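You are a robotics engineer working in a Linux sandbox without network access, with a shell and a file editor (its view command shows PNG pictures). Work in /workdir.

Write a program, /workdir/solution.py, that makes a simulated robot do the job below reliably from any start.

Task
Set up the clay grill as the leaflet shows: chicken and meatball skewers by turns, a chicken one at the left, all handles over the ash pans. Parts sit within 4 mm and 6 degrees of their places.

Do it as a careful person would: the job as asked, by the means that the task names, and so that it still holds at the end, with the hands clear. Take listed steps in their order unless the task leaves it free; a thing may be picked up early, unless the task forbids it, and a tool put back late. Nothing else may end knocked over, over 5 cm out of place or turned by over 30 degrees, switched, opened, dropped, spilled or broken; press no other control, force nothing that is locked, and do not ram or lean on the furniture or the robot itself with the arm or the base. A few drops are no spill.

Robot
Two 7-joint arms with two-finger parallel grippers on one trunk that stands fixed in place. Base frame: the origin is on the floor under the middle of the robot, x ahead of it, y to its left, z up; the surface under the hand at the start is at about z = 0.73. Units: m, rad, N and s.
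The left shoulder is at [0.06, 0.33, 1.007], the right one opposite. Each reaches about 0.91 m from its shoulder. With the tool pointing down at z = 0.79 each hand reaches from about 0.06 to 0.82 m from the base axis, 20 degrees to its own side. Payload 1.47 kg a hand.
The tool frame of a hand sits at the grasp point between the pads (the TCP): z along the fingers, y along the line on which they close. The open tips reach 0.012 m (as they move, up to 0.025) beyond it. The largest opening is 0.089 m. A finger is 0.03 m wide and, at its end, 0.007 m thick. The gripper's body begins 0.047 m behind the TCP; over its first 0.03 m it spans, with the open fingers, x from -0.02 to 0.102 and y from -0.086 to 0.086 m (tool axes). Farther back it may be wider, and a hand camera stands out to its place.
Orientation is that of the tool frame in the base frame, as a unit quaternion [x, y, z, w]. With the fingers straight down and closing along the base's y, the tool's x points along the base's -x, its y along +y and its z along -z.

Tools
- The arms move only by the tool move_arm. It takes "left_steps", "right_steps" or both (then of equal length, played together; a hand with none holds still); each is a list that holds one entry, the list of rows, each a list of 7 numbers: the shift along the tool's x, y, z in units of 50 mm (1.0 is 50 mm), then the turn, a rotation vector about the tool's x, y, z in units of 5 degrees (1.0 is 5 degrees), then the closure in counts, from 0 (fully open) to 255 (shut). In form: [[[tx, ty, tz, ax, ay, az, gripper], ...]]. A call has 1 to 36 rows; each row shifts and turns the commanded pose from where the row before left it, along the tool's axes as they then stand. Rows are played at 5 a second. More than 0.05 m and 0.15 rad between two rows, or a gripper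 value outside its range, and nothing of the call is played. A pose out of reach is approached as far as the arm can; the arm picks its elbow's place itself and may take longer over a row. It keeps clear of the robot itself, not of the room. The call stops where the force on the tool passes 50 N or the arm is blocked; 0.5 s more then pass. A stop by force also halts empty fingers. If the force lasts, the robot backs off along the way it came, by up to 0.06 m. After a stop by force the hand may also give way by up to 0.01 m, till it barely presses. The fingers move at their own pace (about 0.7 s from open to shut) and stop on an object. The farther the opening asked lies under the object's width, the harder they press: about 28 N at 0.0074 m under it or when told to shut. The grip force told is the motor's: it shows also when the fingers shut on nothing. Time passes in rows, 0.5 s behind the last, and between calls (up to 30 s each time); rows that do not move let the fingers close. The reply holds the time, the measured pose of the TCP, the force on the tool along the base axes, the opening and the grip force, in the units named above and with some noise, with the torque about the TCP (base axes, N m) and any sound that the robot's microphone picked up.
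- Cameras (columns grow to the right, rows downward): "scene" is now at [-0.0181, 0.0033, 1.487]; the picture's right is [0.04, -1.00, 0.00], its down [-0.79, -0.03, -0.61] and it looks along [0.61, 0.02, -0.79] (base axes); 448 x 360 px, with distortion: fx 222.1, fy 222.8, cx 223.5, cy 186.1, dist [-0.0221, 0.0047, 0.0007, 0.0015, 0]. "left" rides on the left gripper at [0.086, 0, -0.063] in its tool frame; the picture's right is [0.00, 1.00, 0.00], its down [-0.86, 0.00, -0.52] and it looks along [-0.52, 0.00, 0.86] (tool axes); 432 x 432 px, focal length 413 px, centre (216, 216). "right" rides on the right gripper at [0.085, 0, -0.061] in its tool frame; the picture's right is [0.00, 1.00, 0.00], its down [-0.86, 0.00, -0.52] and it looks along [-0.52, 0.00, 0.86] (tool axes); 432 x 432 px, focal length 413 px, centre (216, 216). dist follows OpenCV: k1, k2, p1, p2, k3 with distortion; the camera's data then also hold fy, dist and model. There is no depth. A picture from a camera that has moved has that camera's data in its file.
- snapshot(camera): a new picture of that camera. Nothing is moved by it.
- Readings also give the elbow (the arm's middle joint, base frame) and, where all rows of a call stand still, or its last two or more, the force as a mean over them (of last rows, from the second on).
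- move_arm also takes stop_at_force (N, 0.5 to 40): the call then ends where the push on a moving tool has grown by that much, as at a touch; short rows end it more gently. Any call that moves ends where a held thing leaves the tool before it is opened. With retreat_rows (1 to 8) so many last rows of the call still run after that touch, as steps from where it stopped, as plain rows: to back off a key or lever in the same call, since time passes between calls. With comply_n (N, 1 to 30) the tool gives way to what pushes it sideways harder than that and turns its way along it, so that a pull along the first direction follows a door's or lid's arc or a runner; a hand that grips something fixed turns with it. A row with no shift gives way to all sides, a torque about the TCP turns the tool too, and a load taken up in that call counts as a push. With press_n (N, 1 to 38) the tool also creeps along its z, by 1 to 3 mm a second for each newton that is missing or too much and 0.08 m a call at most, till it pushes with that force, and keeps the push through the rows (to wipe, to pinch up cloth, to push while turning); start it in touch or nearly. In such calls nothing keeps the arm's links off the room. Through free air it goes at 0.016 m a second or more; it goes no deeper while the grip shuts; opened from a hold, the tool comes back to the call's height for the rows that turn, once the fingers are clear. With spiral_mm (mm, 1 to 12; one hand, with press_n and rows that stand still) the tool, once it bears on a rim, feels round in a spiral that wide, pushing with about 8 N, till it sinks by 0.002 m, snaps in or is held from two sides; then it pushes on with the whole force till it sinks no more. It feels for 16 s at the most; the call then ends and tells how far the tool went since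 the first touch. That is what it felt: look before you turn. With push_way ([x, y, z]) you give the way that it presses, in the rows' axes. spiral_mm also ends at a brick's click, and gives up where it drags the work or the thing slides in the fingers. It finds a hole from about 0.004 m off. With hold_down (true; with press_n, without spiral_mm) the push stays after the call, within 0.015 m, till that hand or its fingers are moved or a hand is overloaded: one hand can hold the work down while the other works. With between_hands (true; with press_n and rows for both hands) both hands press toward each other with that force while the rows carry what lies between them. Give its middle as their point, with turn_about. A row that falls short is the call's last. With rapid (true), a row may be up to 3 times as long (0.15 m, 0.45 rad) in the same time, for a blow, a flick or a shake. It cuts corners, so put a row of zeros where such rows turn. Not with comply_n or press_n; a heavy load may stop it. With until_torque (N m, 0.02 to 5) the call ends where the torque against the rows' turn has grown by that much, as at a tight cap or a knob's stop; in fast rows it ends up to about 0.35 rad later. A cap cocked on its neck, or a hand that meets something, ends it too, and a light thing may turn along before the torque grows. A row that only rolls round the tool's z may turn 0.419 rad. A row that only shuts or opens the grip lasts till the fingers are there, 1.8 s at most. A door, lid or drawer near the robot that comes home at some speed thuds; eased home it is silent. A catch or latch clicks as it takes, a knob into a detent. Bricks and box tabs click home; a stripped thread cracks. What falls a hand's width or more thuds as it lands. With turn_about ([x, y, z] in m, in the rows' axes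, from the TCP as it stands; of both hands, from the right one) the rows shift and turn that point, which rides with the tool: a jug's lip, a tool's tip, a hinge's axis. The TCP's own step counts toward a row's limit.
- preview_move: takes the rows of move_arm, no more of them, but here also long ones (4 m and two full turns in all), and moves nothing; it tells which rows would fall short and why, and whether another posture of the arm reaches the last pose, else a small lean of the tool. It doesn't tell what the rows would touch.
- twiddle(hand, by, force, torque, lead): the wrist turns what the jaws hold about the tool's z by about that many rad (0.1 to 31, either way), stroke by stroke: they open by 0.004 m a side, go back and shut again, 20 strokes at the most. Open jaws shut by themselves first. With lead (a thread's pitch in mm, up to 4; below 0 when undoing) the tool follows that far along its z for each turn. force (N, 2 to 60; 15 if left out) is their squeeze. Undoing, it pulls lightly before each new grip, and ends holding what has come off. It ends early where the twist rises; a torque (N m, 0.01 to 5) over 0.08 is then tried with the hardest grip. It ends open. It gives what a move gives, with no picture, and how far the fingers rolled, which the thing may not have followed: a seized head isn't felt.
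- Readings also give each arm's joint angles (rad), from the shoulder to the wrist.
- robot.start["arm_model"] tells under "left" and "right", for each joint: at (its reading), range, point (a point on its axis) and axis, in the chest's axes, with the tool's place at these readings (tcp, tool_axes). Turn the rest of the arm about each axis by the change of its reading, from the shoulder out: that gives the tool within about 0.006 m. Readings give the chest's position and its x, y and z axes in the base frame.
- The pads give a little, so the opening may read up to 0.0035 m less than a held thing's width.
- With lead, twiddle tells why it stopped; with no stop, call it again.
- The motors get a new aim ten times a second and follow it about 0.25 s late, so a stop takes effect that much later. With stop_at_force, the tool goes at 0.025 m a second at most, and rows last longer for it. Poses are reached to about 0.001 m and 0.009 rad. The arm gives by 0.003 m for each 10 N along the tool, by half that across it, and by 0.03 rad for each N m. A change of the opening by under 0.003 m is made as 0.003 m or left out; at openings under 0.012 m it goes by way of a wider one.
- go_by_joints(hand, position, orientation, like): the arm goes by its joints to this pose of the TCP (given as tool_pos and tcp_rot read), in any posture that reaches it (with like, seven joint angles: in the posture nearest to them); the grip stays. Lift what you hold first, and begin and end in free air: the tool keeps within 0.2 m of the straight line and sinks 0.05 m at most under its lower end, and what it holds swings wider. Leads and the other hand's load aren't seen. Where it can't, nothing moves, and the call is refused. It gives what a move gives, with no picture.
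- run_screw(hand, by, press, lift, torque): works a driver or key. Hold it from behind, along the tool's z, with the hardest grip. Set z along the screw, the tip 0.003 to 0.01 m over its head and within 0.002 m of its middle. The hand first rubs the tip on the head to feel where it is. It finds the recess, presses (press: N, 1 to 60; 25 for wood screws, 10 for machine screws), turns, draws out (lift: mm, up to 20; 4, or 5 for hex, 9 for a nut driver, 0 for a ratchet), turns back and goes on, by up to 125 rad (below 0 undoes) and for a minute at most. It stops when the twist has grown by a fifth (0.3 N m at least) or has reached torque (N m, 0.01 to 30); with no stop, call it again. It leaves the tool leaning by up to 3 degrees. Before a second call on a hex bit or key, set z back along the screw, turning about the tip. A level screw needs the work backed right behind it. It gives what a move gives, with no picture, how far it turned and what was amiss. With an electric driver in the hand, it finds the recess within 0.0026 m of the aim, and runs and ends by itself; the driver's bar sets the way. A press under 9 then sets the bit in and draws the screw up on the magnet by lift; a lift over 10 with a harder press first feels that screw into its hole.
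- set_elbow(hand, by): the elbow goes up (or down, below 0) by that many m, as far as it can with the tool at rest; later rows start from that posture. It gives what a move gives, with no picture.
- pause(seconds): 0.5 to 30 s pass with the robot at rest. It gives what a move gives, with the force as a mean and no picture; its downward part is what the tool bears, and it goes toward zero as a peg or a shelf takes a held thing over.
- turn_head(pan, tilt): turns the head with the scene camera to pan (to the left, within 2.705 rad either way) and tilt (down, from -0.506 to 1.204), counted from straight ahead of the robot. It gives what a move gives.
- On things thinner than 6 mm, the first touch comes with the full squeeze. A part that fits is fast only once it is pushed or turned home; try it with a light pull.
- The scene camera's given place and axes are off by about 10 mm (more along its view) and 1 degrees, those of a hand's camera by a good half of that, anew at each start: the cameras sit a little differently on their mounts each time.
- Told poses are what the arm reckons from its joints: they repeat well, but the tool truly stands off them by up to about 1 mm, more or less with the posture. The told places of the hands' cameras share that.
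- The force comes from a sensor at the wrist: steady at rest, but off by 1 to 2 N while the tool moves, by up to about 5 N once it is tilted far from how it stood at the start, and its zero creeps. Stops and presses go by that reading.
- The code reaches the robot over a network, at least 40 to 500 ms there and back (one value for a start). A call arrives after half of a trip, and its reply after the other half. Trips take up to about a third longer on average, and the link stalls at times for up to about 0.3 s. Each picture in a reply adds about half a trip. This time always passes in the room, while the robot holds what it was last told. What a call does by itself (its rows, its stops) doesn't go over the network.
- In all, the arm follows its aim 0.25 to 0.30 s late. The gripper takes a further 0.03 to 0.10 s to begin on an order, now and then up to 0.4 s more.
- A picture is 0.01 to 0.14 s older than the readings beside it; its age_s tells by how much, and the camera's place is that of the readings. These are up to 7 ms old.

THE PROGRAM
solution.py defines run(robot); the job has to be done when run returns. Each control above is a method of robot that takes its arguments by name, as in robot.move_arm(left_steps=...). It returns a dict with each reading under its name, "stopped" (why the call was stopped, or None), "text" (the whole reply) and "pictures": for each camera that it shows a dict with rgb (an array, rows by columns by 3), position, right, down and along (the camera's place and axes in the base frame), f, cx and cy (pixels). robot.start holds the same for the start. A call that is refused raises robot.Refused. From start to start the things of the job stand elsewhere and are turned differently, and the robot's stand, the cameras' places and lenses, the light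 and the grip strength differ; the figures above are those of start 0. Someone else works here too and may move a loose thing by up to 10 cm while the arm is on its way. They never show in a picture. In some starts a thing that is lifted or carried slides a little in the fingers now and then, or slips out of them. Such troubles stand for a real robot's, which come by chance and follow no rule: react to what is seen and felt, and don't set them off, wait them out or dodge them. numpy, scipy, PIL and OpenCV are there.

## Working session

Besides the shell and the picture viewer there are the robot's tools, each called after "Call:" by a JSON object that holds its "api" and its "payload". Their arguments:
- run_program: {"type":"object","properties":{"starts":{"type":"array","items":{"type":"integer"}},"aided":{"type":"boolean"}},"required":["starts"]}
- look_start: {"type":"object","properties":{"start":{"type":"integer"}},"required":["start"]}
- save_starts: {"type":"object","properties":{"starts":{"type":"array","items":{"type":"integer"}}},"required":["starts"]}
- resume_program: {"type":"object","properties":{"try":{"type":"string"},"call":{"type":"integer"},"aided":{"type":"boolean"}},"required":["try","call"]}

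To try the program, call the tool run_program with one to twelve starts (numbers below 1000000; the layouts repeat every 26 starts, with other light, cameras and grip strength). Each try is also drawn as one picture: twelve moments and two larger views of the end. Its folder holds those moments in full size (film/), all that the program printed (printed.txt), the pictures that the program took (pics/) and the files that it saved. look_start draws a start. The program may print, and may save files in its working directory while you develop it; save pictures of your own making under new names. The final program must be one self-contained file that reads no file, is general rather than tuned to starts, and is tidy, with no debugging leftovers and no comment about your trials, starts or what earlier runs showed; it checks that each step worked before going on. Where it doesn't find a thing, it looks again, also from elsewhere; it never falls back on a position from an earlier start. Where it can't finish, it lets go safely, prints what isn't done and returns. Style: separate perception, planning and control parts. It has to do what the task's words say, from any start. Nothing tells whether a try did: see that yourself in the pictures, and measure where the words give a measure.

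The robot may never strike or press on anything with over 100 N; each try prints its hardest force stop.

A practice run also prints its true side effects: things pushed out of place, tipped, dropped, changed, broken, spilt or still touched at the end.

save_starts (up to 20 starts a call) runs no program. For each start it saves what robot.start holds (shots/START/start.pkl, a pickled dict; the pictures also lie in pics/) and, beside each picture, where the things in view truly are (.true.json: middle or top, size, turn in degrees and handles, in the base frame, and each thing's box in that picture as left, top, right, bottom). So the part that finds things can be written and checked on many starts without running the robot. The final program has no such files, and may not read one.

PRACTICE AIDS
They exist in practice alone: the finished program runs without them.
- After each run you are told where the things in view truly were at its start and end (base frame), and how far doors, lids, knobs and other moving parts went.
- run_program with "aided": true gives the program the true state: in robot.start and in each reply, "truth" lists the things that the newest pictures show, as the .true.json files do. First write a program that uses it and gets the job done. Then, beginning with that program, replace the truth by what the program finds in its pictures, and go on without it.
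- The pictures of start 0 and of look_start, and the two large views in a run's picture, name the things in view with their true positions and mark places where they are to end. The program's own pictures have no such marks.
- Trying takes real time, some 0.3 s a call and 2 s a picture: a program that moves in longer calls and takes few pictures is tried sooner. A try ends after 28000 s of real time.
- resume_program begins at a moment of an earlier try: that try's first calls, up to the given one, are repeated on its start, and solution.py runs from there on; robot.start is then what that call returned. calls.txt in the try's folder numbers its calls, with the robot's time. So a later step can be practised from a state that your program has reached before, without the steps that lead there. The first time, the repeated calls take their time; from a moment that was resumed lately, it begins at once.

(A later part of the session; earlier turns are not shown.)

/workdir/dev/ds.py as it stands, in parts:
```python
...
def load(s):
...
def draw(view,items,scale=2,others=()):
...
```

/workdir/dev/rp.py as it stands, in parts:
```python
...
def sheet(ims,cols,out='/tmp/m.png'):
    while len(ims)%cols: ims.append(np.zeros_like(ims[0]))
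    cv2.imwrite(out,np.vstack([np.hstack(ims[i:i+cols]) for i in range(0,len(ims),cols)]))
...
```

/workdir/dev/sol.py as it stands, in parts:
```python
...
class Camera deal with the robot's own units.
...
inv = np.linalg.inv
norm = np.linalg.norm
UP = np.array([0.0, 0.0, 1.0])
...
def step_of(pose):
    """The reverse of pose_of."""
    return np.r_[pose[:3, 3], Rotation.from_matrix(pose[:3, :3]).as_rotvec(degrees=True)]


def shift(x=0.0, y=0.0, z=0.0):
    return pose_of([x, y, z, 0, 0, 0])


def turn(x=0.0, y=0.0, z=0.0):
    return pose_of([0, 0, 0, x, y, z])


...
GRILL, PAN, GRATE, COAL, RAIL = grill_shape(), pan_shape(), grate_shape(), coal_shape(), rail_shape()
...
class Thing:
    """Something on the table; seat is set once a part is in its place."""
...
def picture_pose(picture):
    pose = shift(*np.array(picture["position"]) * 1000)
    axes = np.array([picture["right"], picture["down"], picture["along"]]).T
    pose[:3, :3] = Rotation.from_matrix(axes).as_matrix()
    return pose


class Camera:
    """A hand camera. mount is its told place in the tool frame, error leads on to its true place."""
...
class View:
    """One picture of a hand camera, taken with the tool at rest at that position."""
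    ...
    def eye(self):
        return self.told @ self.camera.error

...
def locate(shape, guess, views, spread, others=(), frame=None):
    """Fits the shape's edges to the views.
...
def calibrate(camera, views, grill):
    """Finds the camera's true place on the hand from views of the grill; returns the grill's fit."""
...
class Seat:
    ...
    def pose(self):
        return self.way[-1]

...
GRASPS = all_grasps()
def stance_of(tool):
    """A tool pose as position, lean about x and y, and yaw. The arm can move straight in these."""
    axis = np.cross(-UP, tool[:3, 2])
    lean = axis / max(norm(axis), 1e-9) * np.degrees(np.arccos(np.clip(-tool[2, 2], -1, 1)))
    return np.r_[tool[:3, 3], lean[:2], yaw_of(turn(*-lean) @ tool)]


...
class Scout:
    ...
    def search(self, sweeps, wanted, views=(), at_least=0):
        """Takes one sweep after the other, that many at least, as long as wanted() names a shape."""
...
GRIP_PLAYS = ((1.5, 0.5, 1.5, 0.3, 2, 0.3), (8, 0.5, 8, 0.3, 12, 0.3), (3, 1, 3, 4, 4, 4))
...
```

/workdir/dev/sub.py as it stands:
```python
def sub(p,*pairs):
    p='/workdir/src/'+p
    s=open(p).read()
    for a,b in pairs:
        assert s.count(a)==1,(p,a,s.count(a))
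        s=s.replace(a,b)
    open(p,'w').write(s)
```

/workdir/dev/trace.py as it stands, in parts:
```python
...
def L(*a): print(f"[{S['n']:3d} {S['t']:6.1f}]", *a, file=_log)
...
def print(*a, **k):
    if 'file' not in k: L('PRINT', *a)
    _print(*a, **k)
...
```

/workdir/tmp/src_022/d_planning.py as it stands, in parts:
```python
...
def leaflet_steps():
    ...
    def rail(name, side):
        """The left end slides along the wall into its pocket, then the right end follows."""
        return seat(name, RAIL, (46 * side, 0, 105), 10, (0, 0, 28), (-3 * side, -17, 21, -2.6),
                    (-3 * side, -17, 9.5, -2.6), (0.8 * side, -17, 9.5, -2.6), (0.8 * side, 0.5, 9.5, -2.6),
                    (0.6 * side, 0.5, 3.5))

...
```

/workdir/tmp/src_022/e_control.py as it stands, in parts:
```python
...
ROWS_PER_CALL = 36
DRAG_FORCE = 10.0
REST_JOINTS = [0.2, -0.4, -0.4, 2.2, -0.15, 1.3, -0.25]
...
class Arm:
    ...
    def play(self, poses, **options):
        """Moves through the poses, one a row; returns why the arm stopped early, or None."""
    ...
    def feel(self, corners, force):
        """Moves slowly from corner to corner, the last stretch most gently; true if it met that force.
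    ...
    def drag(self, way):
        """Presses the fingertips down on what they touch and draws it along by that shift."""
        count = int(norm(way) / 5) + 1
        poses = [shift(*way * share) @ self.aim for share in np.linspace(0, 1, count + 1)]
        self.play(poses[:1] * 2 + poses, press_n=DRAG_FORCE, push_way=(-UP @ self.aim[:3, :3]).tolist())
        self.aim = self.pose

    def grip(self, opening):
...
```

```bash
cd /workdir; cat dev/trace.py | head -120; cat dev/rp.py
```

```text
# ---- practice-only tracing
import os, time, pickle, traceback, functools, json
np.set_printoptions(linewidth=220, formatter={'float': lambda x: f'{x:.1f}'})
START = int(os.getcwd().split('start')[-1].split('_')[0]) if 'start' in os.getcwd() else -1
_log = open('log.txt', 'w', buffering=1)
S = dict(t=0.0, n=0, v=0, truth=None, views={}, wall=time.time())
def L(*a): print(f"[{S['n']:3d} {S['t']:6.1f}]", *a, file=_log)
class Spy:
    def __init__(s, r): s._r = r; s.start = r.start; s.Refused = r.Refused
    def __getattr__(s, name):
        f = getattr(s._r, name)
        def g(**k):
            r = f(**k); S['n'] += 1; S['t'] = r.get('time', S['t'])
            if r.get('truth'): S['truth'] = r['truth']
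            if name == 'snapshot': S['pic'] = r['pictures'][k['camera']]
            elif name == 'move_arm':
                a = 'left' if 'left_steps' in k else 'right'; rows = k[a + '_steps'][0]
                o = {q: v for q, v in k.items() if 'steps' not in q}
                L(f"    mv {a[0]} n={len(rows)} {' '.join(f'{q[:4]}{v}' for q, v in o.items())} p={np.array(r[a+'_tool_pos'])*1e3} F={r[a+'_ft_force']} M={r[a+'_moment']} w={r[a+'_gripper_width']*1e3:.1f}/{r[a+'_grasp_force']}", ('STOP ' + r['stopped'].replace('the force on the tool changed by as much as was asked', 'touch')[8:]) if r['stopped'] else '',
                  *[l for l in r['text'].split('\n') if l and not l.startswith(('left_', 'right_', 'time', 'chest', 'head', 'left joints', 'right joints', 'stopped in row'))])
            elif name != 'pause': L('   ', name, r['stopped'] or '')
            return r
        return g
def wrap(owner, name, after=None, before=None):
    f = owner[name] if isinstance(owner, dict) else getattr(owner, name)
    @functools.wraps(f)
    def g(*a, **k):
        if before: before(*a, **k)
        t = time.process_time(); r = f(*a, **k); S['dt'] = time.process_time() - t
        if after: after(r, *a, **k)
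        return r
    owner.__setitem__(name, g) if isinstance(owner, dict) else setattr(owner, name, g)
def _look(v, arm):
    S['v'] += 1; v.id = S['v']
    p = dict(S['pic']); rgb = p.pop('rgb')
    cv2.imwrite(f'v{v.id:03d}.png', np.ascontiguousarray(rgb[:, :, ::-1]))
    pickle.dump(dict(pic=p, side=arm.side, mount=arm.camera.mount, error=arm.camera.error, pos=arm.pose[:3, 3], opening=arm.opening, truth=S['truth'],
                     things=[(t.shape.name, t.pose, bool(t.seat)) for t in arm.planner.things], fits=[]), open(f'v{v.id:03d}.pkl', 'wb'))
    L(f'  view {v.id} {arm.side[0]}', stance_of(v.tool), 'aimerr', (arm.pose - arm.aim)[:3, 3], 'J', *(f'{j:.2f}' for j in arm.joints))
wrap(Arm, 'look', _look)
def _loc(fit, shape, guess, views, spread, others=(), frame=None):
    if len(views) == 1 and hasattr(views[0], 'id') and S.get('on') and not S.get('seek') and not S.get('quiet'):
        fr = guess @ shift(*shape.middle) if frame is None else frame
        L(f'  fit {shape.name} v{views[0].id} match={fit.match:.2f}/{fit.weakest:.2f}/{fit.points} step={step_of(inv(fr) @ fit.pose @ inv(guess) @ fr)} at={step_of(fit.pose)}')
        f = f'v{views[0].id:03d}.pkl'; d = pickle.load(open(f, 'rb'))
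        d['fits'].append(dict(shape=shape.name, guess=guess, pose=fit.pose, spread=spread, frame=frame, others=[(t.shape.name, t.pose) for t in others])); pickle.dump(d, open(f, 'wb'))
wrap(globals(), 'locate', _loc)
wrap(globals(), 'calibrate', lambda fit, cam, *a: L('calibrated', step_of(cam.error), fit and (step_of(fit.pose), fit.match)))
def _stock(r, job):
    S['on'] = True
    for t in job.things: L('  thing', t.shape.name, step_of(t.pose))
    pickle.dump([(t.shape.name, t.pose) for t in job.things], open('world.pkl', 'wb'))
wrap(Scout, 'take_stock', _stock)
wrap(Job, 'install', before=lambda job, seat, *a: L('INSTALL', seat.name, f"wall {time.time()-S['wall']:.0f}"))
wrap(Job, 'plan', lambda r, job, part, *a: L('  plan', f"{S['dt']:.1f}s", step_of(part.pose), r and (r[0].side, 'direct' if r[2] else 'stage', f'cost {r[1].cost:.1f} w {r[1].pickup.width} open {r[1].pickup.opening:.0f}', stance_of(part.pose @ r[1].pickup.approach), stance_of(r[1].goal.pose @ r[1].pickup.hold))))
wrap(Planner, 'shove', lambda r, pl, t, top: L("PRINT shove", top, f"{S['dt']:.0f}s", r and (stance_of(r[0]), r[1][:2, 3])))
wrap(Job, 'pick', before=lambda job, part, p, *a: L('  PICK', stance_of(part.pose @ p.approach)))
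wrap(Job, 'put', before=lambda job, g, *a: L('  PUT', step_of(g.pose)))
wrap(Scout, 'seek', before=lambda job, part, *a, **k: L('  SEEK', part.middle, k))
def _sight(r, sc, part, seat, views):
    S['quiet'] = False
    m = shift(*part.shape.middle); off = step_of(inv(seat.moved(sc.grill.pose).nearest(part.pose) @ m) @ part.pose @ m)
    if not r or not part.seat or not seat.moved(sc.grill.pose).holds(part): L('  CHECK', seat.name, 'seen' if r else 'UNSEEN', off)
def _sight0(sc, part, *a): S['quiet'] = bool(part.seat)
wrap(Scout, 'sight', _sight, _sight0)
wrap(Arm, 'feel', lambda r, arm, c, *a: L('      felt', 'TOUCH' if r else '', (arm.pose - c[-1])[:3, 3], step_of(arm.pose @ inv(c[-1]))[3:], 'F', arm.force))
wrap(Planner, 'route', lambda r, *a: S['dt'] > 1.5 and L(f"  route {S['dt']:.1f}s"))
_print = print
def print(*a, **k):
    if 'file' not in k: L('PRINT', *a)
    _print(*a, **k)
_run = run
def run(robot):
    try: _run(Spy(robot))
    except Exception:
        L(traceback.format_exc()); _print(traceback.format_exc()[-700:])
    _print(f"sim {S['t']:.0f}s calls {S['n']} views {S['v']} wall {time.time()-S['wall']:.0f}s")

def _seek0(job, *a, **k): S['seek'] = True; S['had'] = list(job.things)
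def _seek1(r, job, *a, **k):
    S['seek'] = False
    L('  FOUND', [(t.shape.name, step_of(t.pose)) for t in job.things if t not in S['had']], 'dropped', [t.shape.name for t in S['had'] if t not in job.things])
wrap(Scout, 'seek', _seek1, _seek0)
def _hunt(r, shape, views, known):
    L('  HUNT', shape.name, [v.id for v in views], f"{S['dt']:.0f}s", r and (r.middle, f'yaw {r.yaw:.0f} up', r.pose[2, :3] * 10, f'bottom {r.bottom:.1f}'))
    pickle.dump(dict(shape=shape.name, ids=[v.id for v in views], known=[(t.shape.name, t.pose) for t in known], pose=r and r.pose), open(f'hunt{views[0].id:03d}.pkl', 'wb'))
wrap(globals(), 'hunt', _hunt)
# helpers for traced runs
from ds import *
import glob
SH={s.name:s for s in (GRILL,PAN,GRATE,COAL,RAIL,LEAFLET,CARTON,BOARD,MEATBALLS,CHICKEN)}
def rd(run,i): return pickle.load(open(f'/workdir/runs/{run}/v{i:03d}.pkl','rb'))
def cams_of(run):
    cams={}
    for f in sorted(glob.glob(f'/workdir/runs/{run}/v*.pkl'))[:45]:
        d=pickle.load(open(f,'rb')); c=Camera.__new__(Camera); c.mount,c.error,c.calibrated=d['mount'],d['error'],True; cams[d['side']]=c
    return cams
def view(run,i,cams=None):
    d=rd(run,i); p=d['pic']; p['rgb']=cv2.imread(f'/workdir/runs/{run}/v{i:03d}.png')[:,:,::-1].copy()
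    if cams: c=cams[d['side']]
    else:
        c=Camera.__new__(Camera); c.mount,c.error,c.calibrated=d['mount'],d['error'],True
    v=View(p,c,d['pos'],d['opening']); v.d=d; v.id=i
    return v
def things(d): return [Thing(SH[t[0]],*t[1:]) for t in d]
def label(m,s):
    cv2.putText(m,s,(4,16),cv2.FONT_HERSHEY_SIMPLEX,0.55,(0,255,255),1,cv2.LINE_AA); return m
def sheet(ims,cols,out='/tmp/m.png'):
    while len(ims)%cols: ims.append(np.zeros_like(ims[0]))
    cv2.imwrite(out,np.vstack([np.hstack(ims[i:i+cols]) for i in range(0,len(ims),cols)]))
if __name__=='__main__':
    import sys
    run,cols,scale=sys.argv[1],int(sys.argv[2]),float(sys.argv[3]); ims=[]
    for i in map(int,sys.argv[4:]):
        v=view(run,i); f=v.d['fits']
        last={}
        for q in f: last[q['shape']]=q
        m=None
        for q in last.values():
            if m is not None: v.image_keep=v.image
            mm=draw(v,[(SH[q['shape']],q['pose'])],scale,things(q['others']))
            if m is None: m=mm; base=draw(v,[],scale)
            else: ch=(mm!=base).any(2); m[ch]=mm[ch]
        if m is None: m=draw(v,[],scale)
        ims.append(label(m,f'v{i} '+' '.join(k[:7] for k in last)))
    sheet(ims,cols)
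```

```bash
cd /workdir; python3 - <<'E'
import re,glob,numpy as np
for run in sorted(glob.glob('runs/02[1-4]_start*')):
    try: L=open(run+'/log.txt').read().split('\n')
    except: continue
    side={}; out={'l':{}, 'r':{}}; put=False; cal=[]
    for i,l in enumerate(L):
        m=re.search(r'view (\d+) (\w)',l)
        if m: side[m[1]]=m[2]
        if 'PUT' in l: put=True
        if 'PICK' in l or 'INSTALL' in l or 'CHECK' in l or 'felt' in l: put=False
        m=re.search(r'fit (\w+ \w+|grill) v(\d+) match=(\S+) step=\[(.*?)\]',l)
        if m and put and m[1]!='grill':
            out[side[m[2]]].setdefault(m[1].split()[-1] if 'rail' in m[1] else m[1].split()[0][:4],[]).append(float(m[4].split()[2])); put=False
    print(run[5:].ljust(13),' || '.join(s+' '+' '.join(f'{k}:{np.median(v):.1f}' for k,v in o.items()) for s,o in out.items()))
E
grep -h calibrated runs/024_start49/log.txt | cut -c1-200
```

```text
021_start104  l ash:-1.5 fire:2.2 char:0.5 rail:-0.3 chic:0.2 || r ash:0.0 fire:0.2 char:-0.2 rail:0.2 meat:0.0
021_start105  l ash:-0.9 fire:-0.2 char:0.0 rail:-0.7 chic:0.7 || r ash:-0.2 fire:0.7 char:-0.5 meat:0.4
021_start106  l ash:-0.6 fire:0.2 char:0.5 rail:-0.3 chic:0.5 || r ash:0.0 fire:0.6 char:-0.5 meat:0.4
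021_start107  l ash:-1.1 fire:-0.2 char:-0.2 rail:0.2 chic:0.5 || r ash:-0.3 fire:2.0 char:0.4 meat:0.6
021_start108  l ash:-0.3 fire:0.5 char:-0.1 chic:0.3 || r ash:-0.6 fire:-0.4 char:0.5 rail:-0.6 meat:0.4
021_start109  l ash:-0.4 fire:-0.5 char:0.2 rail:-0.2 chic:0.1 || r ash:-0.7 fire:-0.4 char:0.2 meat:0.1
021_start110  l ash:-0.1 fire:4.3 char:0.1 rail:-0.5 chic:-0.1 || r ash:-0.3 fire:0.4 char:-0.5 meat:-0.2
021_start111  l ash:-0.1 fire:-0.6 char:-0.2 rail:-0.3 chic:-0.5 || r ash:-0.7 fire:-0.2 char:0.2 rail:-0.2 meat:-0.1
021_start112  l ash:0.2 fire:0.5 char:1.6 rail:0.1 chic:0.2 || r ash:0.2 fire:0.1 char:0.8 meat:0.3
021_start113  l ash:-0.6 fire:1.2 char:-1.0 rail:-1.0 chic:-0.4 || r ash:-0.6 fire:0.0 char:-0.1 meat:0.6
021_start114  l ash:-0.8 fire:0.1 char:4.2 || r ash:-1.2 fire:-1.1 char:-0.4 rail:-2.6
021_start116  l ash:-0.1 fire:0.4 char:-0.3 rail:0.0 chic:0.1 || r ash:-0.3 fire:0.3 char:0.6 rail:-0.5 meat:0.2
022_start130  l ash:-0.1 fire:-0.3 char:0.5 rail:-0.2 chic:0.5 || r ash:-0.2 fire:-0.1 char:0.2 rail:-0.2 meat:0.3
022_start139  l ash:-0.3 fire:-0.6 char:0.1 rail:0.2 chic:-0.2 || r ash:-0.6 fire:-0.7 char:-0.5 meat:0.4
022_start140  l ash:0.5 fire:-0.4 char:0.5 rail:0.0 chic:-0.2 || r ash:0.1 fire:0.4 char:1.4 rail:0.2 meat:0.5
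022_start166  l ash:-0.1 fire:-0.5 char:0.1 rail:-1.4 chic:0.6 || r ash:-0.5 fire:1.4 char:-0.2 rail:-0.6 meat:0.6
024_start39   l ash:-0.3 fire:-0.6 char:0.1 rail:-0.7 chic:0.1 || r ash:-0.1 fire:-0.3 char:0.5 meat:0.6
024_start40   l ash:-0.4 fire:-0.1 char:-0.9 rail:-0.3 chic:0.4 || r ash:-0.4 fire:0.0 char:0.2 meat:0.5
024_start41   l ash:0.5 fire:0.3 char:0.4 chic:0.5 || r ash:-1.1 fire:-0.4 char:0.7 rail:0.1 meat:0.0
024_start42   l ash:-0.4 fire:-1.1 char:-0.1 rail:-0.7 chic:0.0 || r ash:-1.0 fire:0.5 char:0.2 meat:0.2
024_start43   l ash:0.9 fire:0.0 char:-0.3 rail:-0.2 chic:0.2 || r ash:-0.4 fire:5.8 char:0.7 rail:0.1 meat:-0.1
024_start44   l ash:0.5 fire:0.3 char:-0.4 rail:0.5 chic:-0.1 || r ash:-0.2 fire:-0.5 char:-0.6 meat:-0.1
024_start45   l ash:-0.3 fire:-0.3 char:-0.2 rail:-0.6 chic:0.6 || r ash:0.2 fire:0.3 char:0.7 meat:0.3
024_start46   l ash:-0.7 fire:-0.9 char:-0.2 rail:-0.6 chic:-0.6 || r ash:-0.3 fire:-0.3 char:0.0 meat:0.6
024_start47   l ash:-0.3 fire:-0.5 char:0.4 rail:-0.3 chic:0.3 || r ash:0.2 fire:0.5 char:0.4 meat:0.6
024_start48   l ash:0.0 fire:-0.8 char:2.2 rail:-0.5 chic:0.6 || r ash:0.1 fire:0.4 char:-0.5 rail:0.1 meat:0.8
024_start49   l ash:-0.2 fire:0.6 char:0.1 rail:-1.0 chic:0.4 || r ash:-0.3 fire:0.0 char:0.7 rail:-0.1 meat:0.2
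024_start50   l ash:0.4 fire:0.0 char:-0.1 rail:0.1 chic:0.6 || r ash:-0.7 fire:-0.3 char:-0.3 meat:0.7
[ 40   64.3] calibrated [-4.1 3.4 -4.1 0.6 0.5 0.6] (array([614.3, 39.1, 729.7, 0.0, 0.0, 1.7]), np.float64(0.9548180727708916))
[ 54   90.8] calibrated [5.3 -0.5 1.1 -0.4 0.7 -0.2] (array([613.2, 38.4, 729.9, 0.0, 0.0, 1.4]), np.float64(0.9196993670886076))
```

```bash
cd /workdir/dev; python3 rp.py 024_start49 3 1.3 60 61 62 && cp /tmp/m.png /tmp/m1.png; python3 rp.py 024_start39 3 1.3 44 46 47 && python3 -c "
import cv2,numpy as np
cv2.imwrite('/tmp/m.png',np.vstack([cv2.imread('/tmp/m1.png'),cv2.imread('/tmp/m.png')]))"
```

```text
(no output)
```

View /tmp/m.png

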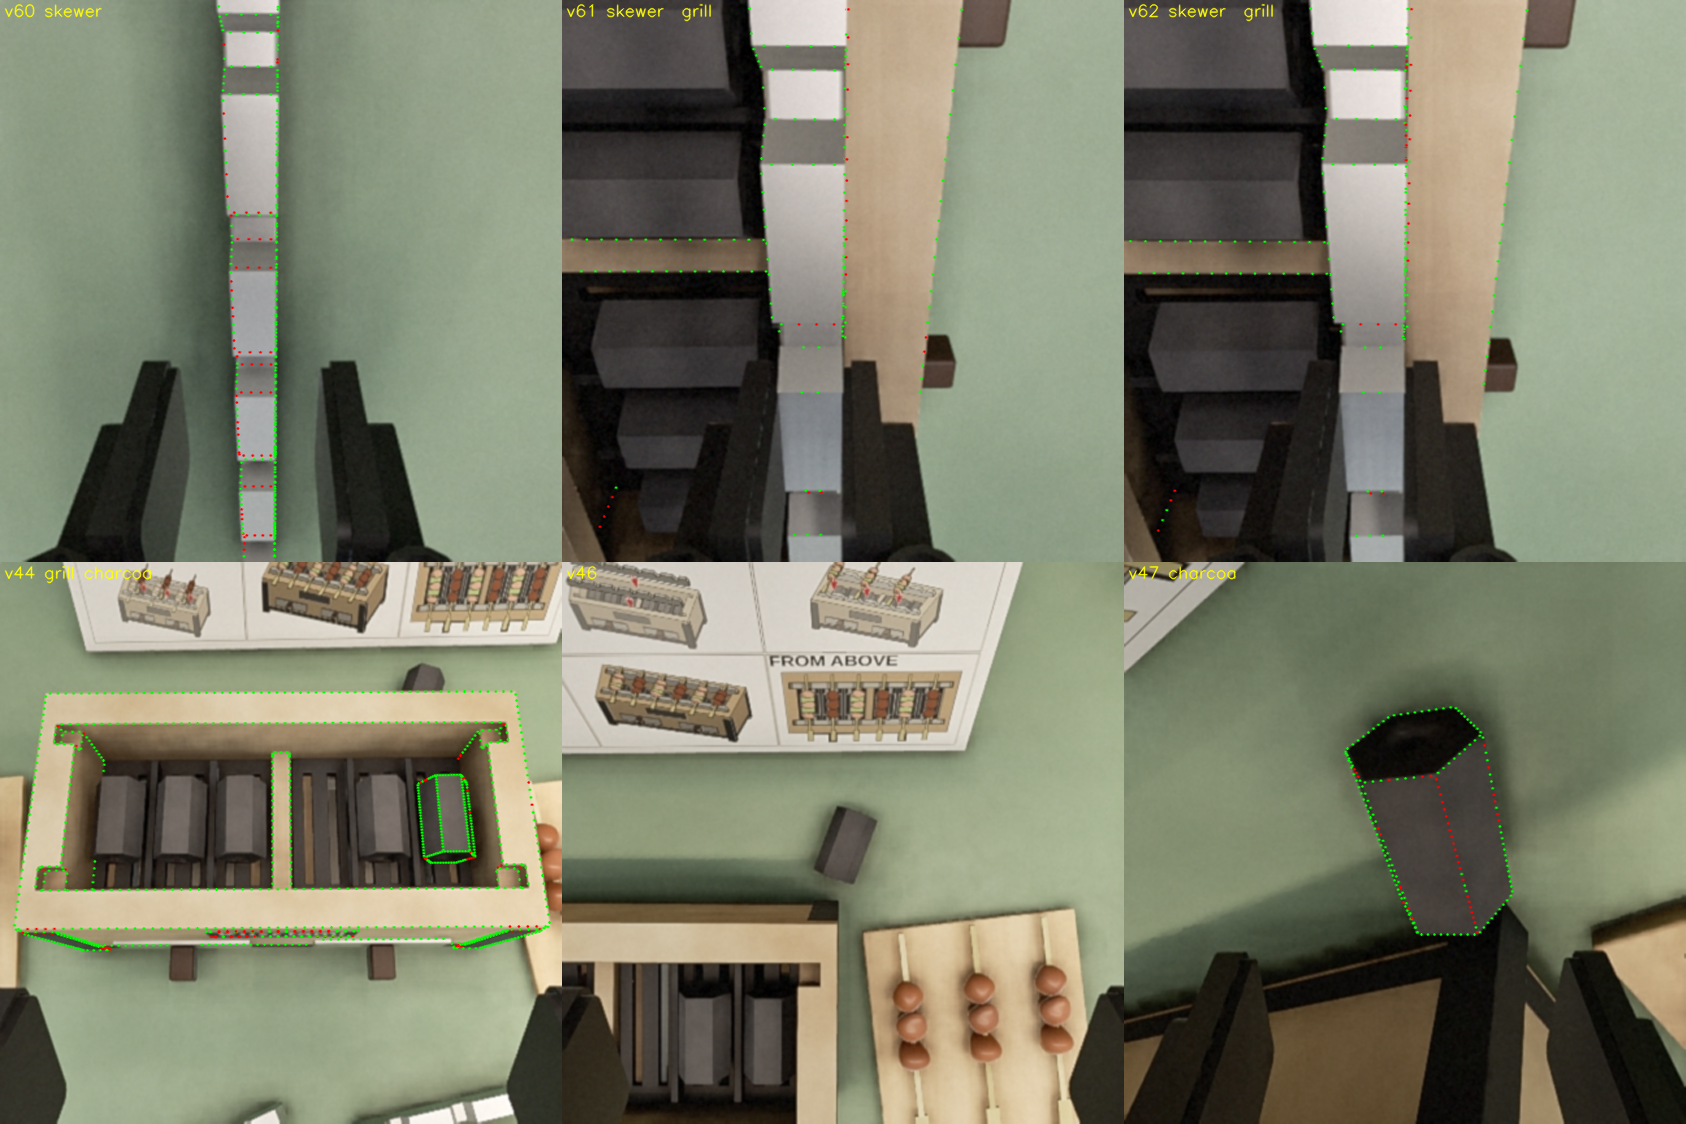

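```bash
cd /workdir; python3 dev/ls.py 024_start43 024_start44 024_start47 024_start45 | grep '==\|!!' | grep -v 'set up' | cut -c1-1100; n=$(grep -n 'INSTALL charcoal stick 1' runs/024_start47/log.txt | cut -d: -f1); sed -n "$n,+16p" runs/024_start47/log.txt | cut -c1-200; cat dev/x7.py dev/x8.py
```

```text
== 024_start43
#53 left ash pan | l d c0.8 w16 v17:82 STOP in row 5 (left  held thing left th !!it slipped out of the fingers G:87 FOUND [ash pan, [596.0, 474.1, 730, 0, 0, 12.1]] dropped [ash pan] | l d c1.6 w16 v20:87 v21:83(0.2 0 0.9 0.2 -2.7 0.1) G:0w0 f[-2.8 -0.2 0.5] G:87 v22:68(1.7 -0.8 0 0 0 0)
#119 left fire grate | l d c2.1 w45 v29:67w.36 !!it is not where it was G:87 FOUND [fire grate, [868.2, 478.2, 730, 0, 0, -9.6]] dropped [fire grate] | l d c2.8 w45 v32:73 v33:81 G:96 G:82 v34:85
#319 rear rail G:91 FOUND [skewer rail, [459.7, -142.6, 730, 0, 0, 10.4]] dropped [skewer rail] | l d c2.0 w12 v60:92 STOP in row 6 (left  held thing left th !!it slipped out of the fingers G:87 HUNT skewer rail [62, 63, 64] 8s [477.9, -140.1, 734.9], yaw 11 up, [-10, 0, 0.7], bottom 728.1 FOUND [skewer rail, [467.2, -142.3, 734.2, -8.5, 85.6, 9.1]] dropped [skewer rail] | l s c1.8 w22 v65:89 STOP in row 6 (left  held thing left th !!it slipped out of the fingers G:86 HUNT skewer rail [67, 68, 69] 8s [475.8, -142.5, 735.0], yaw 10 up, [-10, 0, 0.2], bottom 728.5 FOUND [skewer rail, [464.9, -144.4, 734.7, -7.8, 88.4, 8.1]] dropped [skewer rail] | r s c0.8 w22 v78:89 v79:95 G:46w.40 | l d c2.5 w12 v80:94 v81:91 G:92 f[0.1 0.5 1.4] G:77 v82:94
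== 024_start44
#53 left ash pan | l d c0.9 w16 v17:84 STOP in row 5 (left  held thing left th !!it slipped out of the fingers G:87 FOUND [ash pan, [540.4, 482.8, 730, 0, 0, 1.4]] dropped [ash pan] | l d c1.6 w16 v20:84 v21:87 G:0w0 f[-2.6 -0.6 -0.7] G:86 v22:76
#279 rear rail G:88 FOUND [skewer rail, [440.8, 192.1, 730, 0, 0, -9.4]] dropped [skewer rail] | l d c2.4 w12 v55:95 STOP in row 5 (left  held thing left th !!it slipped out of the fingers G:86 FOUND [skewer rail, [441.0, 192.4, 730, 0, 0, -9.2]] dropped [skewer rail] | l d c2.8 w12 v58:92 v59:94 G:92 f[1.1 0.8 1.7] G:76 v60:93
== 024_start47
#125 coal 1 | l d c3.5 w51.5 v29:92 !!the fingers did not get hold of it G:90 FOUND [charcoal stick, [812.9, 427.6, 730, 0, 0, 7.0]] dropped [charcoal stick] | l s c1.0 w33 v32:83 | l d c3.2 w51.5 v33:100 v34:99 G:97 G:88 v35:94
== 024_start45
#106 left fire grate | l d c1.2 w45 v26:79 STOP in row 6 (left  held thing left th !!it slipped out of the fingers G:93 FOUND [fire grate, [819.8, 482.8, 730, 0, 0, -23.6]] dropped [fire grate] | l d c2.1 w45 v29:82 v30:82 G:99 G:86 v31:87
[125  231.9] INSTALL charcoal stick 1 wall 289
[125  231.9]   plan 0.4s [758.3 366.1 730.0 0.0 0.0 10.5] ('left', 'direct', 'cost 3.5 w 51.5 open 68', array([757.7, 369.3, 766.4, -19.7, -3.6, -79.5]), array([607.5, 101.1, 833.3, -20.0, 1.0, -92.7]
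[125  231.9]   PICK [757.7 369.3 766.4 -19.7 -3.6 -79.5]
[126  236.6]     mv l n=16  p=[757.2 370.6 811.1] F=[0.1, -0.4, -0.5] M=[0.02, 0.01, -0.01] w=67.7/0.1 
[128  237.7]   view 29 l [757.1 370.2 811.6 -19.4 -3.5 -79.6] aimerr [-0.1 0.0 0.1] J 0.02 1.03 -0.35 0.98 0.69 1.24 -1.82
[128  237.7]   fit charcoal stick v29 match=0.92/0.90/140 step=[-0.7 -0.4 0.0 0.0 0.0 -0.2] at=[757.7 365.6 730.0 0.0 0.0 10.3]
[129  238.9]     mv l n=1  p=[757.2 368.6 798.5] F=[-0.2, -0.2, -0.1] M=[0.02, -0.03, 0.01] w=67.7/0.1 
[130  241.1]     mv l n=8 stop5 p=[757.3 369.6 767.1] F=[-0.3, 0.0, -0.3] M=[-0.02, -0.04, 0.01] w=67.7/0.1 
[130  241.1]       felt  [0.2 0.8 0.7] [-0.2 0.1 -0.0] F [-0.3 0.0 -0.3]
[131  242.6]     mv l n=1  p=[757.2 369.2 767.1] F=[-0.2, -0.2, -0.2] M=[0.01, -0.03, 0.01] w=0.0/18.4 
[132  243.8]     mv l n=1  p=[757.2 369.1 767.0] F=[-0.3, -0.1, -0.2] M=[0.0, -0.04, 0.01] w=67.2/0.0 
[133  245.3]     mv l n=4  p=[757.2 369.0 812.5] F=[-0.1, -0.5, -0.2] M=[0.04, -0.01, 0.0] w=67.2/0.0 
[133  245.3] PRINT charcoal stick 1: the fingers did not get hold of it
[134  249.2]     mv l n=16  p=[473.1 33.3 1033.6] F=[-0.3, -0.3, 0.0] M=[0.03, -0.02, 0.02] w=88.8/0.1 
[136  250.3]   view 30 l [473.2 33.3 1033.6 -2.1 -47.8 -2.6] aimerr [0.0 -0.1 -0.1] J 1.00 -0.25 -0.23 2.35 -1.10 0.65 1.50
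[136  250.3]   fit grill v30 match=0.90/0.86/750 step=[-0.0 -0.0 -0.0 0.0 0.0 0.0] at=[604.1 31.0 730.0 0.0 0.0 -2.7]
[136  250.3]   SEEK [757.7 365.6 744.3] {'thorough': False}
# ---- practice-only fault injection: pretend there is no grasp and no push from behind
CUR = dict(done=set())
_choose, _shove, _init = Job.choose, Planner.shove, Job.__init__
def choose(self, part, seat):
    keys = ['stick 1', 'stick 2', 'stick 3'] + (['left fire', 'right fire', 'right ash'] if START != 81 else [])
    if any(k in seat.name for k in keys) and seat.name not in CUR['done']:
        CUR['done'].add(seat.name); return part, None
    return _choose(self, part, seat)
def init(self, robot):
    _init(self, robot); self.pending = self.pending[:7]
Job.choose, Job.__init__ = choose, init
Planner.shove = lambda pl, t, top: _shove(pl, t, top) if top else None
# ---- practice-only fault injection: push the grates far out first
CUR = dict(n=0, far=False)
_choose, _shove, _init, _wto = Job.choose, Planner.shove, Job.__init__, Planner._way_to_open
def choose(self, part, seat):
    CUR['far'] = False
    if part.shape is GRATE and seat.name not in CUR and part.middle[0] > 800:
        CUR[seat.name] = 1; CUR['far'] = True; return part, None
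    return _choose(self, part, seat)
def wto(pl, thing, way):
    if not CUR['far']: return _wto(pl, thing, way)
    if way[0] < 0.85: return np.inf
    return min(96, (918 - norm((thing.middle - pl.shoulder)[:2])) - 4) if abs(thing.middle[1] - pl.shoulder[1]) < 300 else np.inf
def init(self, robot):
    _init(self, robot); self.pending = self.pending[2:4]
Job.choose, Job.__init__, Planner._way_to_open = choose, init, wto
Planner.shove = lambda pl, t, top: _shove(pl, t, top) if top or not CUR['far'] else None
```

```bash
cd /workdir/dev; cat > cl.py <<'E'
# helpers for clean runs (pictures + json only)
from rp import *
import json
def pic(run,i):
    f=glob.glob(f'/workdir/runs/{run}/pics/{i:03d}_[lr]*.png') if i else None
    d=json.load(open(f[0][:-3]+'json')); d['rgb']=cv2.imread(f[0])[:,:,::-1].copy(); return d
E
cat ../runs/023_start15/pics/394_right.json | head -c 900; echo; cat ../runs/023_start15/pics/000_right.json | head -c 900; echo; grep -h 'view [0-9]* ' ../runs/024_start41/log.txt | head -17 | cut -c1-90
```

```text
{"position": [0.6545, 0.1224, 0.9627], "right": [0.9977, -0.0676, 0.0057], "down": [-0.0608, -0.8538, 0.5171], "along": [-0.03, -0.5162, -0.8559], "f": 412.9, "cx": 216.0, "cy": 216.0, "age_s": 0.039}
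{"position": [0.3361, -0.1922, 1.1143], "right": [-0.0003, 1.0, 0.0005], "down": [0.8561, 0.0, 0.5169], "along": [0.5169, 0.0006, -0.8561], "f": 412.9, "cx": 216.0, "cy": 216.0, "age_s": 0.041}
[  5   10.3]   view 1 l [459.7 419.9 1052.9 0.2 -30.8 -0.2] aimerr [-0.0 -0.0 0.0] J 0.14 
[  8   14.3]   view 2 l [759.8 419.8 1053.6 -0.3 -31.3 -0.0] aimerr [-0.1 -0.1 0.1] J 0.20
[ 11   18.1]   view 3 l [750.5 130.7 1052.8 0.1 -30.9 -0.0] aimerr [0.1 0.1 -0.0] J 0.69 0
[ 14   21.9]   view 4 l [460.0 130.1 1051.4 0.1 -30.9 -0.1] aimerr [-0.0 -0.0 -0.0] J 1.00
[ 19   29.7]   view 5 r [459.7 -418.7 1052.6 -0.1 -30.5 0.1] aimerr [-0.0 0.0 0.1] J 0.15 
[ 22   33.7]   view 6 r [759.8 -419.2 1053.0 -0.0 -31.1 0.1] aimerr [-0.0 -0.0 0.1] J 0.21
[ 25   37.7]   view 7 r [750.6 -128.1 1052.8 -0.0 -31.1 0.1] aimerr [0.1 -0.0 0.0] J 0.69 
[ 28   41.5]   view 8 r [459.9 -128.2 1052.0 0.1 -31.0 -0.2] aimerr [0.0 0.1 0.0] J 1.00 -
[ 31   46.7]   view 9 r [527.0 37.8 1023.1 0.2 -39.9 -0.2] aimerr [-0.0 0.0 0.0] J 1.02 0.
[ 34   52.0]   view 10 r [573.5 53.4 974.5 8.3 -12.2 80.2] aimerr [0.0 -0.0 -0.0] J 0.67 0
[ 37   57.0]   view 11 r [612.5 19.7 976.3 6.7 -10.3 -0.2] aimerr [-0.0 -0.0 -0.0] J 0.74 
[ 40   62.0]   view 12 r [576.9 -21.5 964.5 8.5 -12.3 -79.9] aimerr [0.0 0.1 0.0] J 0.97 0
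[ 45   72.3]   view 13 l [531.1 39.0 1024.6 -0.1 -39.9 -0.1] aimerr [0.1 0.0 0.2] J 0.12 -
[ 48   77.5]   view 14 l [576.9 94.3 963.9 -7.3 -13.3 80.2] aimerr [0.0 0.0 -0.0] J 0.04 0
[ 51   82.6]   view 15 l [613.2 53.0 975.7 -5.3 -10.5 -0.1] aimerr [-0.0 0.0 -0.0] J 0.02 
[ 54   87.7]   view 16 l [575.8 18.1 973.3 -7.3 -13.4 -79.8] aimerr [0.0 -0.0 -0.0] J -0.1
[ 57  103.6]   view 17 l [467.7 462.6 805.5 -1.2 -14.7 -5.6] aimerr [0.0 0.0 0.0] J -0.62 
```

```bash
cd /workdir/dev; cat > t36.py <<'E'
from cl import *
run='023_start15'
d0=rd('024_start41',9); cam=Camera.__new__(Camera); cam.mount,cam.error,cam.calibrated=d0['mount'],np.eye(4),False
def V(i,op):
    p=pic(run,i); tool=picture_pose(p)@inv(cam.mount); return View(p,cam,tool[:3,3],op)
g=shift(602,39,730)@turn(z=-4)
fit=calibrate(cam,[V(i,88.8) for i in (38,42,46,50)],g); print('cal',step_of(cam.error).round(2),step_of(fit.pose).round(1),fit.match)
gi=locate(GRILL,fit.pose,[V(378,88.8)],(2,2,0,0,0,0.4)).pose; print(step_of(gi).round(1))
ims=[]
for i in (394,400,406):
    v=V(i,12); print(stance_of(v.tool).round(1))
    for gr in GRASPS[RAIL][:1]:
        guess=v.tool@inv(gr.hold); fr=v.tool@shift(z=15)
        f=locate(RAIL,guess,[v],GRIP_PLAYS[0],frame=fr); print(i,f'{f.match:.2f} {f.weakest:.2f}',step_of(inv(fr)@f.pose@inv(guess)@fr).round(1),'rail in grill',step_of(inv(gi)@f.pose).round(1))
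        q=locate(GRILL,gi,[v],(1.2,1.2,0,0,0,0.15),[Thing(RAIL,f.pose)]); print('   grill',f'{q.match:.2f}',step_of(inv(gi)@q.pose).round(1))
    ims.append(draw(v,[(RAIL,f.pose)],1.3))
sheet(ims,3)
E
python3 t36.py; python3 - <<'E'
import re,glob,numpy as np
rows=[]
for run in sorted(glob.glob('/workdir/runs/0[12][0-9]_start*')):
    if not re.search('01[48]|02[124]',run): continue
    try: L=open(run+'/log.txt').read().split('\n')
    except: continue
    for i,l in enumerate(L):
        m=re.search(r'fit skewer rail v(\d+) match=(\S+) step=\[(.*?)\] at=\[\S+ \S+ (\S+)',l)
        if m and 855<float(m[4])<875 and 'fit grill' in L[i+1]:
            g=re.search(r'step=\[(.*?)\]',L[i+1])[1].split(); f=next(x for x in L[i:] if 'felt' in x)
            rows.append([*map(float,m[3].split()),float(g[0]),float(g[1]),float(re.search(r'\[(\S+) (\S+) (\S+?)\] \[',f.split('felt')[1])[3]),'TOUCH' in f])
r=np.array(rows); np.set_printoptions(precision=1,suppress=True,linewidth=200); print(len(r)); print(np.percentile(r,[0,5,50,95,100],axis=0)); print(r[(r[:,8]>2.3)|(abs(r[:,2])>1.3)])
E
```

```text
cal [-1.88 -7.   15.54 -0.38 -0.2   0.26] [602.7  38.6 730.2   0.    0.   -3.9] 0.9231717337715695
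[602.5  38.9 730.2   0.    0.   -3.9]
[648.2  37.4 900.   -0.1  -0.3  86.1]
394 0.96 0.86 [-1.2  0.4 -0.5 -0.   0.5 -0.2] rail in grill [ 46.3   0.6 132.8   0.4  -0.3   0.3]
   grill 0.54 [ 0.2 -1.  -0.   0.   0.  -0. ]
[648.1  36.5 900.   -0.6  -0.1  85.5]
400 0.99 0.96 [-1.2  0.4 -0.4  0.   0.7 -0.3] rail in grill [ 46.1  -0.6 132.8   0.1  -0.1  -0.3]
   grill 0.49 [ 0.1 -1.1 -0.   0.   0.  -0. ]
[648.5  36.5 899.4  -0.5  -0.2  85.6]
406 0.99 0.96 [-1.2  0.4 -0.4  0.   0.8 -0.3] rail in grill [ 46.6  -0.5 132.1   0.3  -0.2  -0.2]
   grill 0.54 [ 0.4 -0.8 -0.   0.   0.  -0. ]
99
[[-0.9 -0.4 -2.5 -0.2 -3.2 -0.3 -1.8 -1.8  0.   0. ]
 [-0.3 -0.2 -1.1 -0.  -0.2 -0.2 -1.1 -0.7  0.6  0. ]
 [ 0.1  0.  -0.2  0.   0.4  0.  -0.2  0.1  1.4  0. ]
 [ 0.7  0.2  0.5  0.   0.8  0.2  1.   2.   3.   0. ]
 [ 1.1  0.6  2.3  0.2  1.4  0.2  1.4  2.7 11.1  1. ]]
[[-0.1 -0.1  0.1  0.   0.6 -0.  -0.3  0.2 10.6  1. ]
 [ 0.2  0.1  1.1 -0.   0.5  0.2 -0.1  0.   2.9  0. ]
 [-0.2 -0.1 -1.4 -0.   0.5 -0.1  0.4  0.5  1.4  0. ]
 [ 0.2  0.2 -0.5 -0.   0.4  0.2  0.1  0.2  3.7  0. ]
 [-0.1  0.   2.3 -0.   0.3  0.1  0.   0.3  1.3  0. ]
 [ 0.7 -0.1 -2.5 -0.  -0.1  0.  -0.2  2.2 10.4  1. ]
 [ 0.  -0.  -0.1 -0.  -0.2 -0.1 -0.4  2.4 11.1  1. ]
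 [ 0.   0.   0.  -0.  -0.  -0.  -0.1  2.4  4.6  0. ]]
```

View /tmp/m.png

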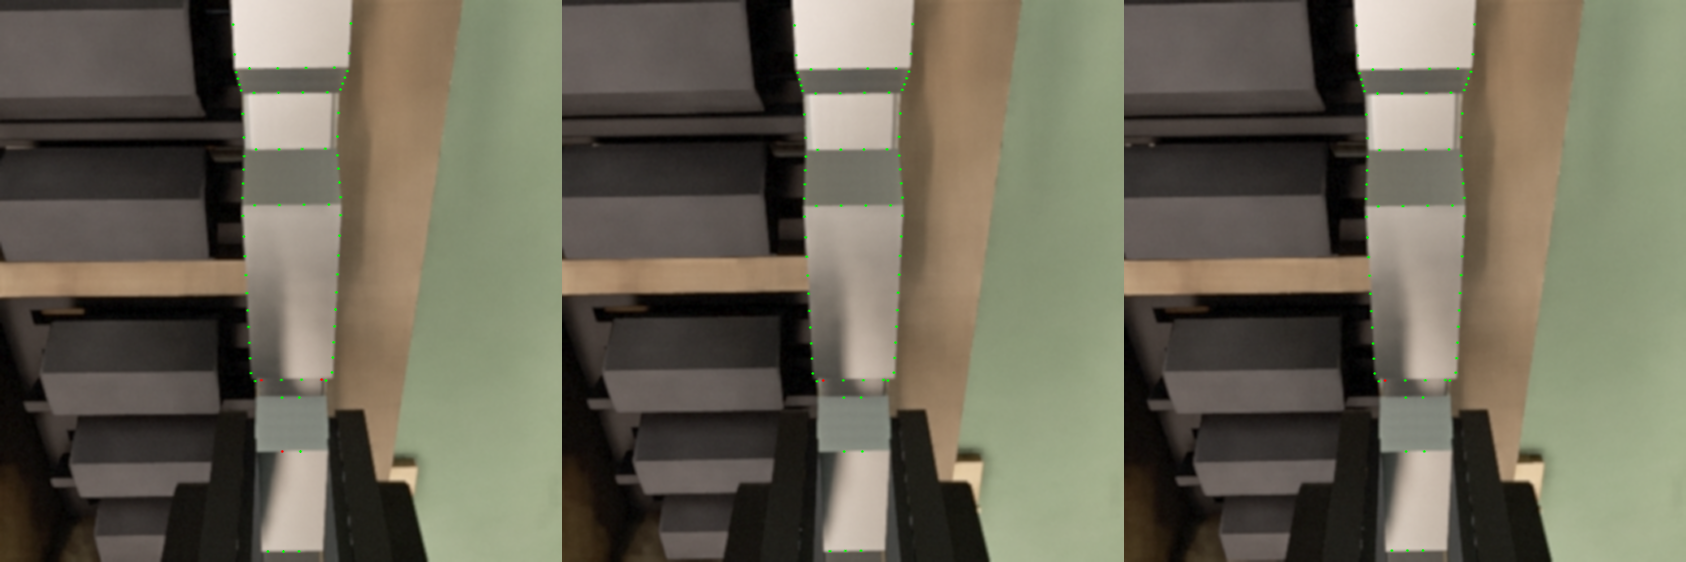

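```bash
cd /workdir/dev; python3 - <<'E'
from sub import sub
sub('d_planning.py',('''(0, 0, 28), (-3 * side, -17, 21, -2.6),
                    (-3 * side, -17, 9.5, -2.6), (0.8 * side, -17, 9.5, -2.6), (0.8 * side, 0.5, 9.5, -2.6),
''','''(0, 0, 28), (-3 * side, -17, 21, -2.4),
                    (-3 * side, -17, 10.8, -2.4), (0.8 * side, -17, 10.8, -2.4), (0.8 * side, 0.5, 10.8, -2.4),
'''))
sub('e_control.py',('DRAG_FORCE = 10.0','DRAG_DEPTH, DRAG_FORCE = 3.2, 22.0'),
('''        """Presses the fingertips down on what they touch and draws it along by that shift."""
        count = int(norm(way) / 5) + 1
        poses = [shift(*way * share) @ self.aim for share in np.linspace(0, 1, count + 1)]
        self.play(poses[:1] * 2 + poses, press_n=DRAG_FORCE, push_way=(-UP @ self.aim[:3, :3]).tolist())
        self.aim = self.pose
''','''        """Draws along by that shift what the fingertips touch; the give of the arm presses them on it."""
        pressed = shift(z=-DRAG_DEPTH) @ self.aim
        self.feel([pressed, shift(*way) @ pressed], DRAG_FORCE)
        self.aim = self.pose
'''))
E
python3 build.py trace.py x7.py; grep -h -B3 -A8 'pres10' ../runs/019_start90/log.txt | grep 'shove\|pres10\|FOUND' | cut -c1-200 | head -12; ls ../runs | grep '^019\|^020'
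```

```text
[ 77  173.2]     mv r n=12 pres10.0 push[0.001488826298595721, 0.004218341179354543, 0.9999899944469182] p=[665.5 -393.5 758.6] F=[-2.8, 0.2, 9.8] M=[-0.03, 0.05, -0.02] w=0.0/22.0 
[ 84  186.3]   FOUND [('ash pan', array([608.4, -407.1, 730.0, 0.0, 0.0, 14.7]))] dropped ['ash pan']
[105  240.9]     mv r n=12 pres10.0 push[-0.6683089801233434, 0.009022397091406235, 0.7438290821399912] p=[913.5 -296.9 765.8] F=[-4.7, -0.5, 10.5] M=[-0.11, -0.01, -0.05] w=0.0/21.8 
[112  254.3]   FOUND [('fire grate', array([918.1, -296.2, 730.0, 0.0, 0.0, 0.5]))] dropped ['fire grate']
[135  311.7]     mv l n=12 pres10.0 push[-0.7449936608367693, 0.003183579767470704, 0.6670639475589222] p=[911.5 451.5 764.3] F=[-5.5, -0.8, 10.4] M=[-0.15, -0.06, -0.13] w=0.0/22.4 
[142  325.4]   FOUND [('fire grate', array([918.6, 452.2, 730.0, 0.0, 0.0, 19.0]))] dropped ['fire grate']
[175  397.7]     mv l n=12 pres10.0 push[0.003876100778620231, -0.14382373941722487, 0.9895957294889668] p=[810.2 362.3 783.7] F=[-2.4, 0.6, 9.8] M=[0.05, 0.01, -0.02] w=0.0/22.3 
[182  411.1]   FOUND [('charcoal stick', array([807.2, 371.1, 730.0, 0.0, 0.0, 3.2]))] dropped ['charcoal stick']
[218  493.4]     mv l n=12 pres10.0 push[-0.09947083595914732, -0.16524122477968173, 0.9812241794956437] p=[809.6 334.9 784.9] F=[-4.1, 0.3, 10.4] M=[-0.17, 0.01, -0.06] w=0.0/23.2 
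[225  507.1]   FOUND [('charcoal stick', array([806.5, 323.0, 730.0, 0.0, 0.0, 12.4]))] dropped ['charcoal stick']
[261  586.3]     mv l n=12 pres10.0 push[-0.2825028924681829, 0.07836113802748171, 0.9560604833346832] p=[816.0 218.2 786.9] F=[-3.7, 2.0, 10.1] M=[-0.06, 0.12, -0.05] w=0.0/23.0 
[268  598.1]   FOUND [('charcoal stick', array([806.0, 221.5, 730.0, 0.0, 0.0, -16.1]))] dropped ['charcoal stick']
019_start81
019_start90
020_start35
020_start81
020_start90
```

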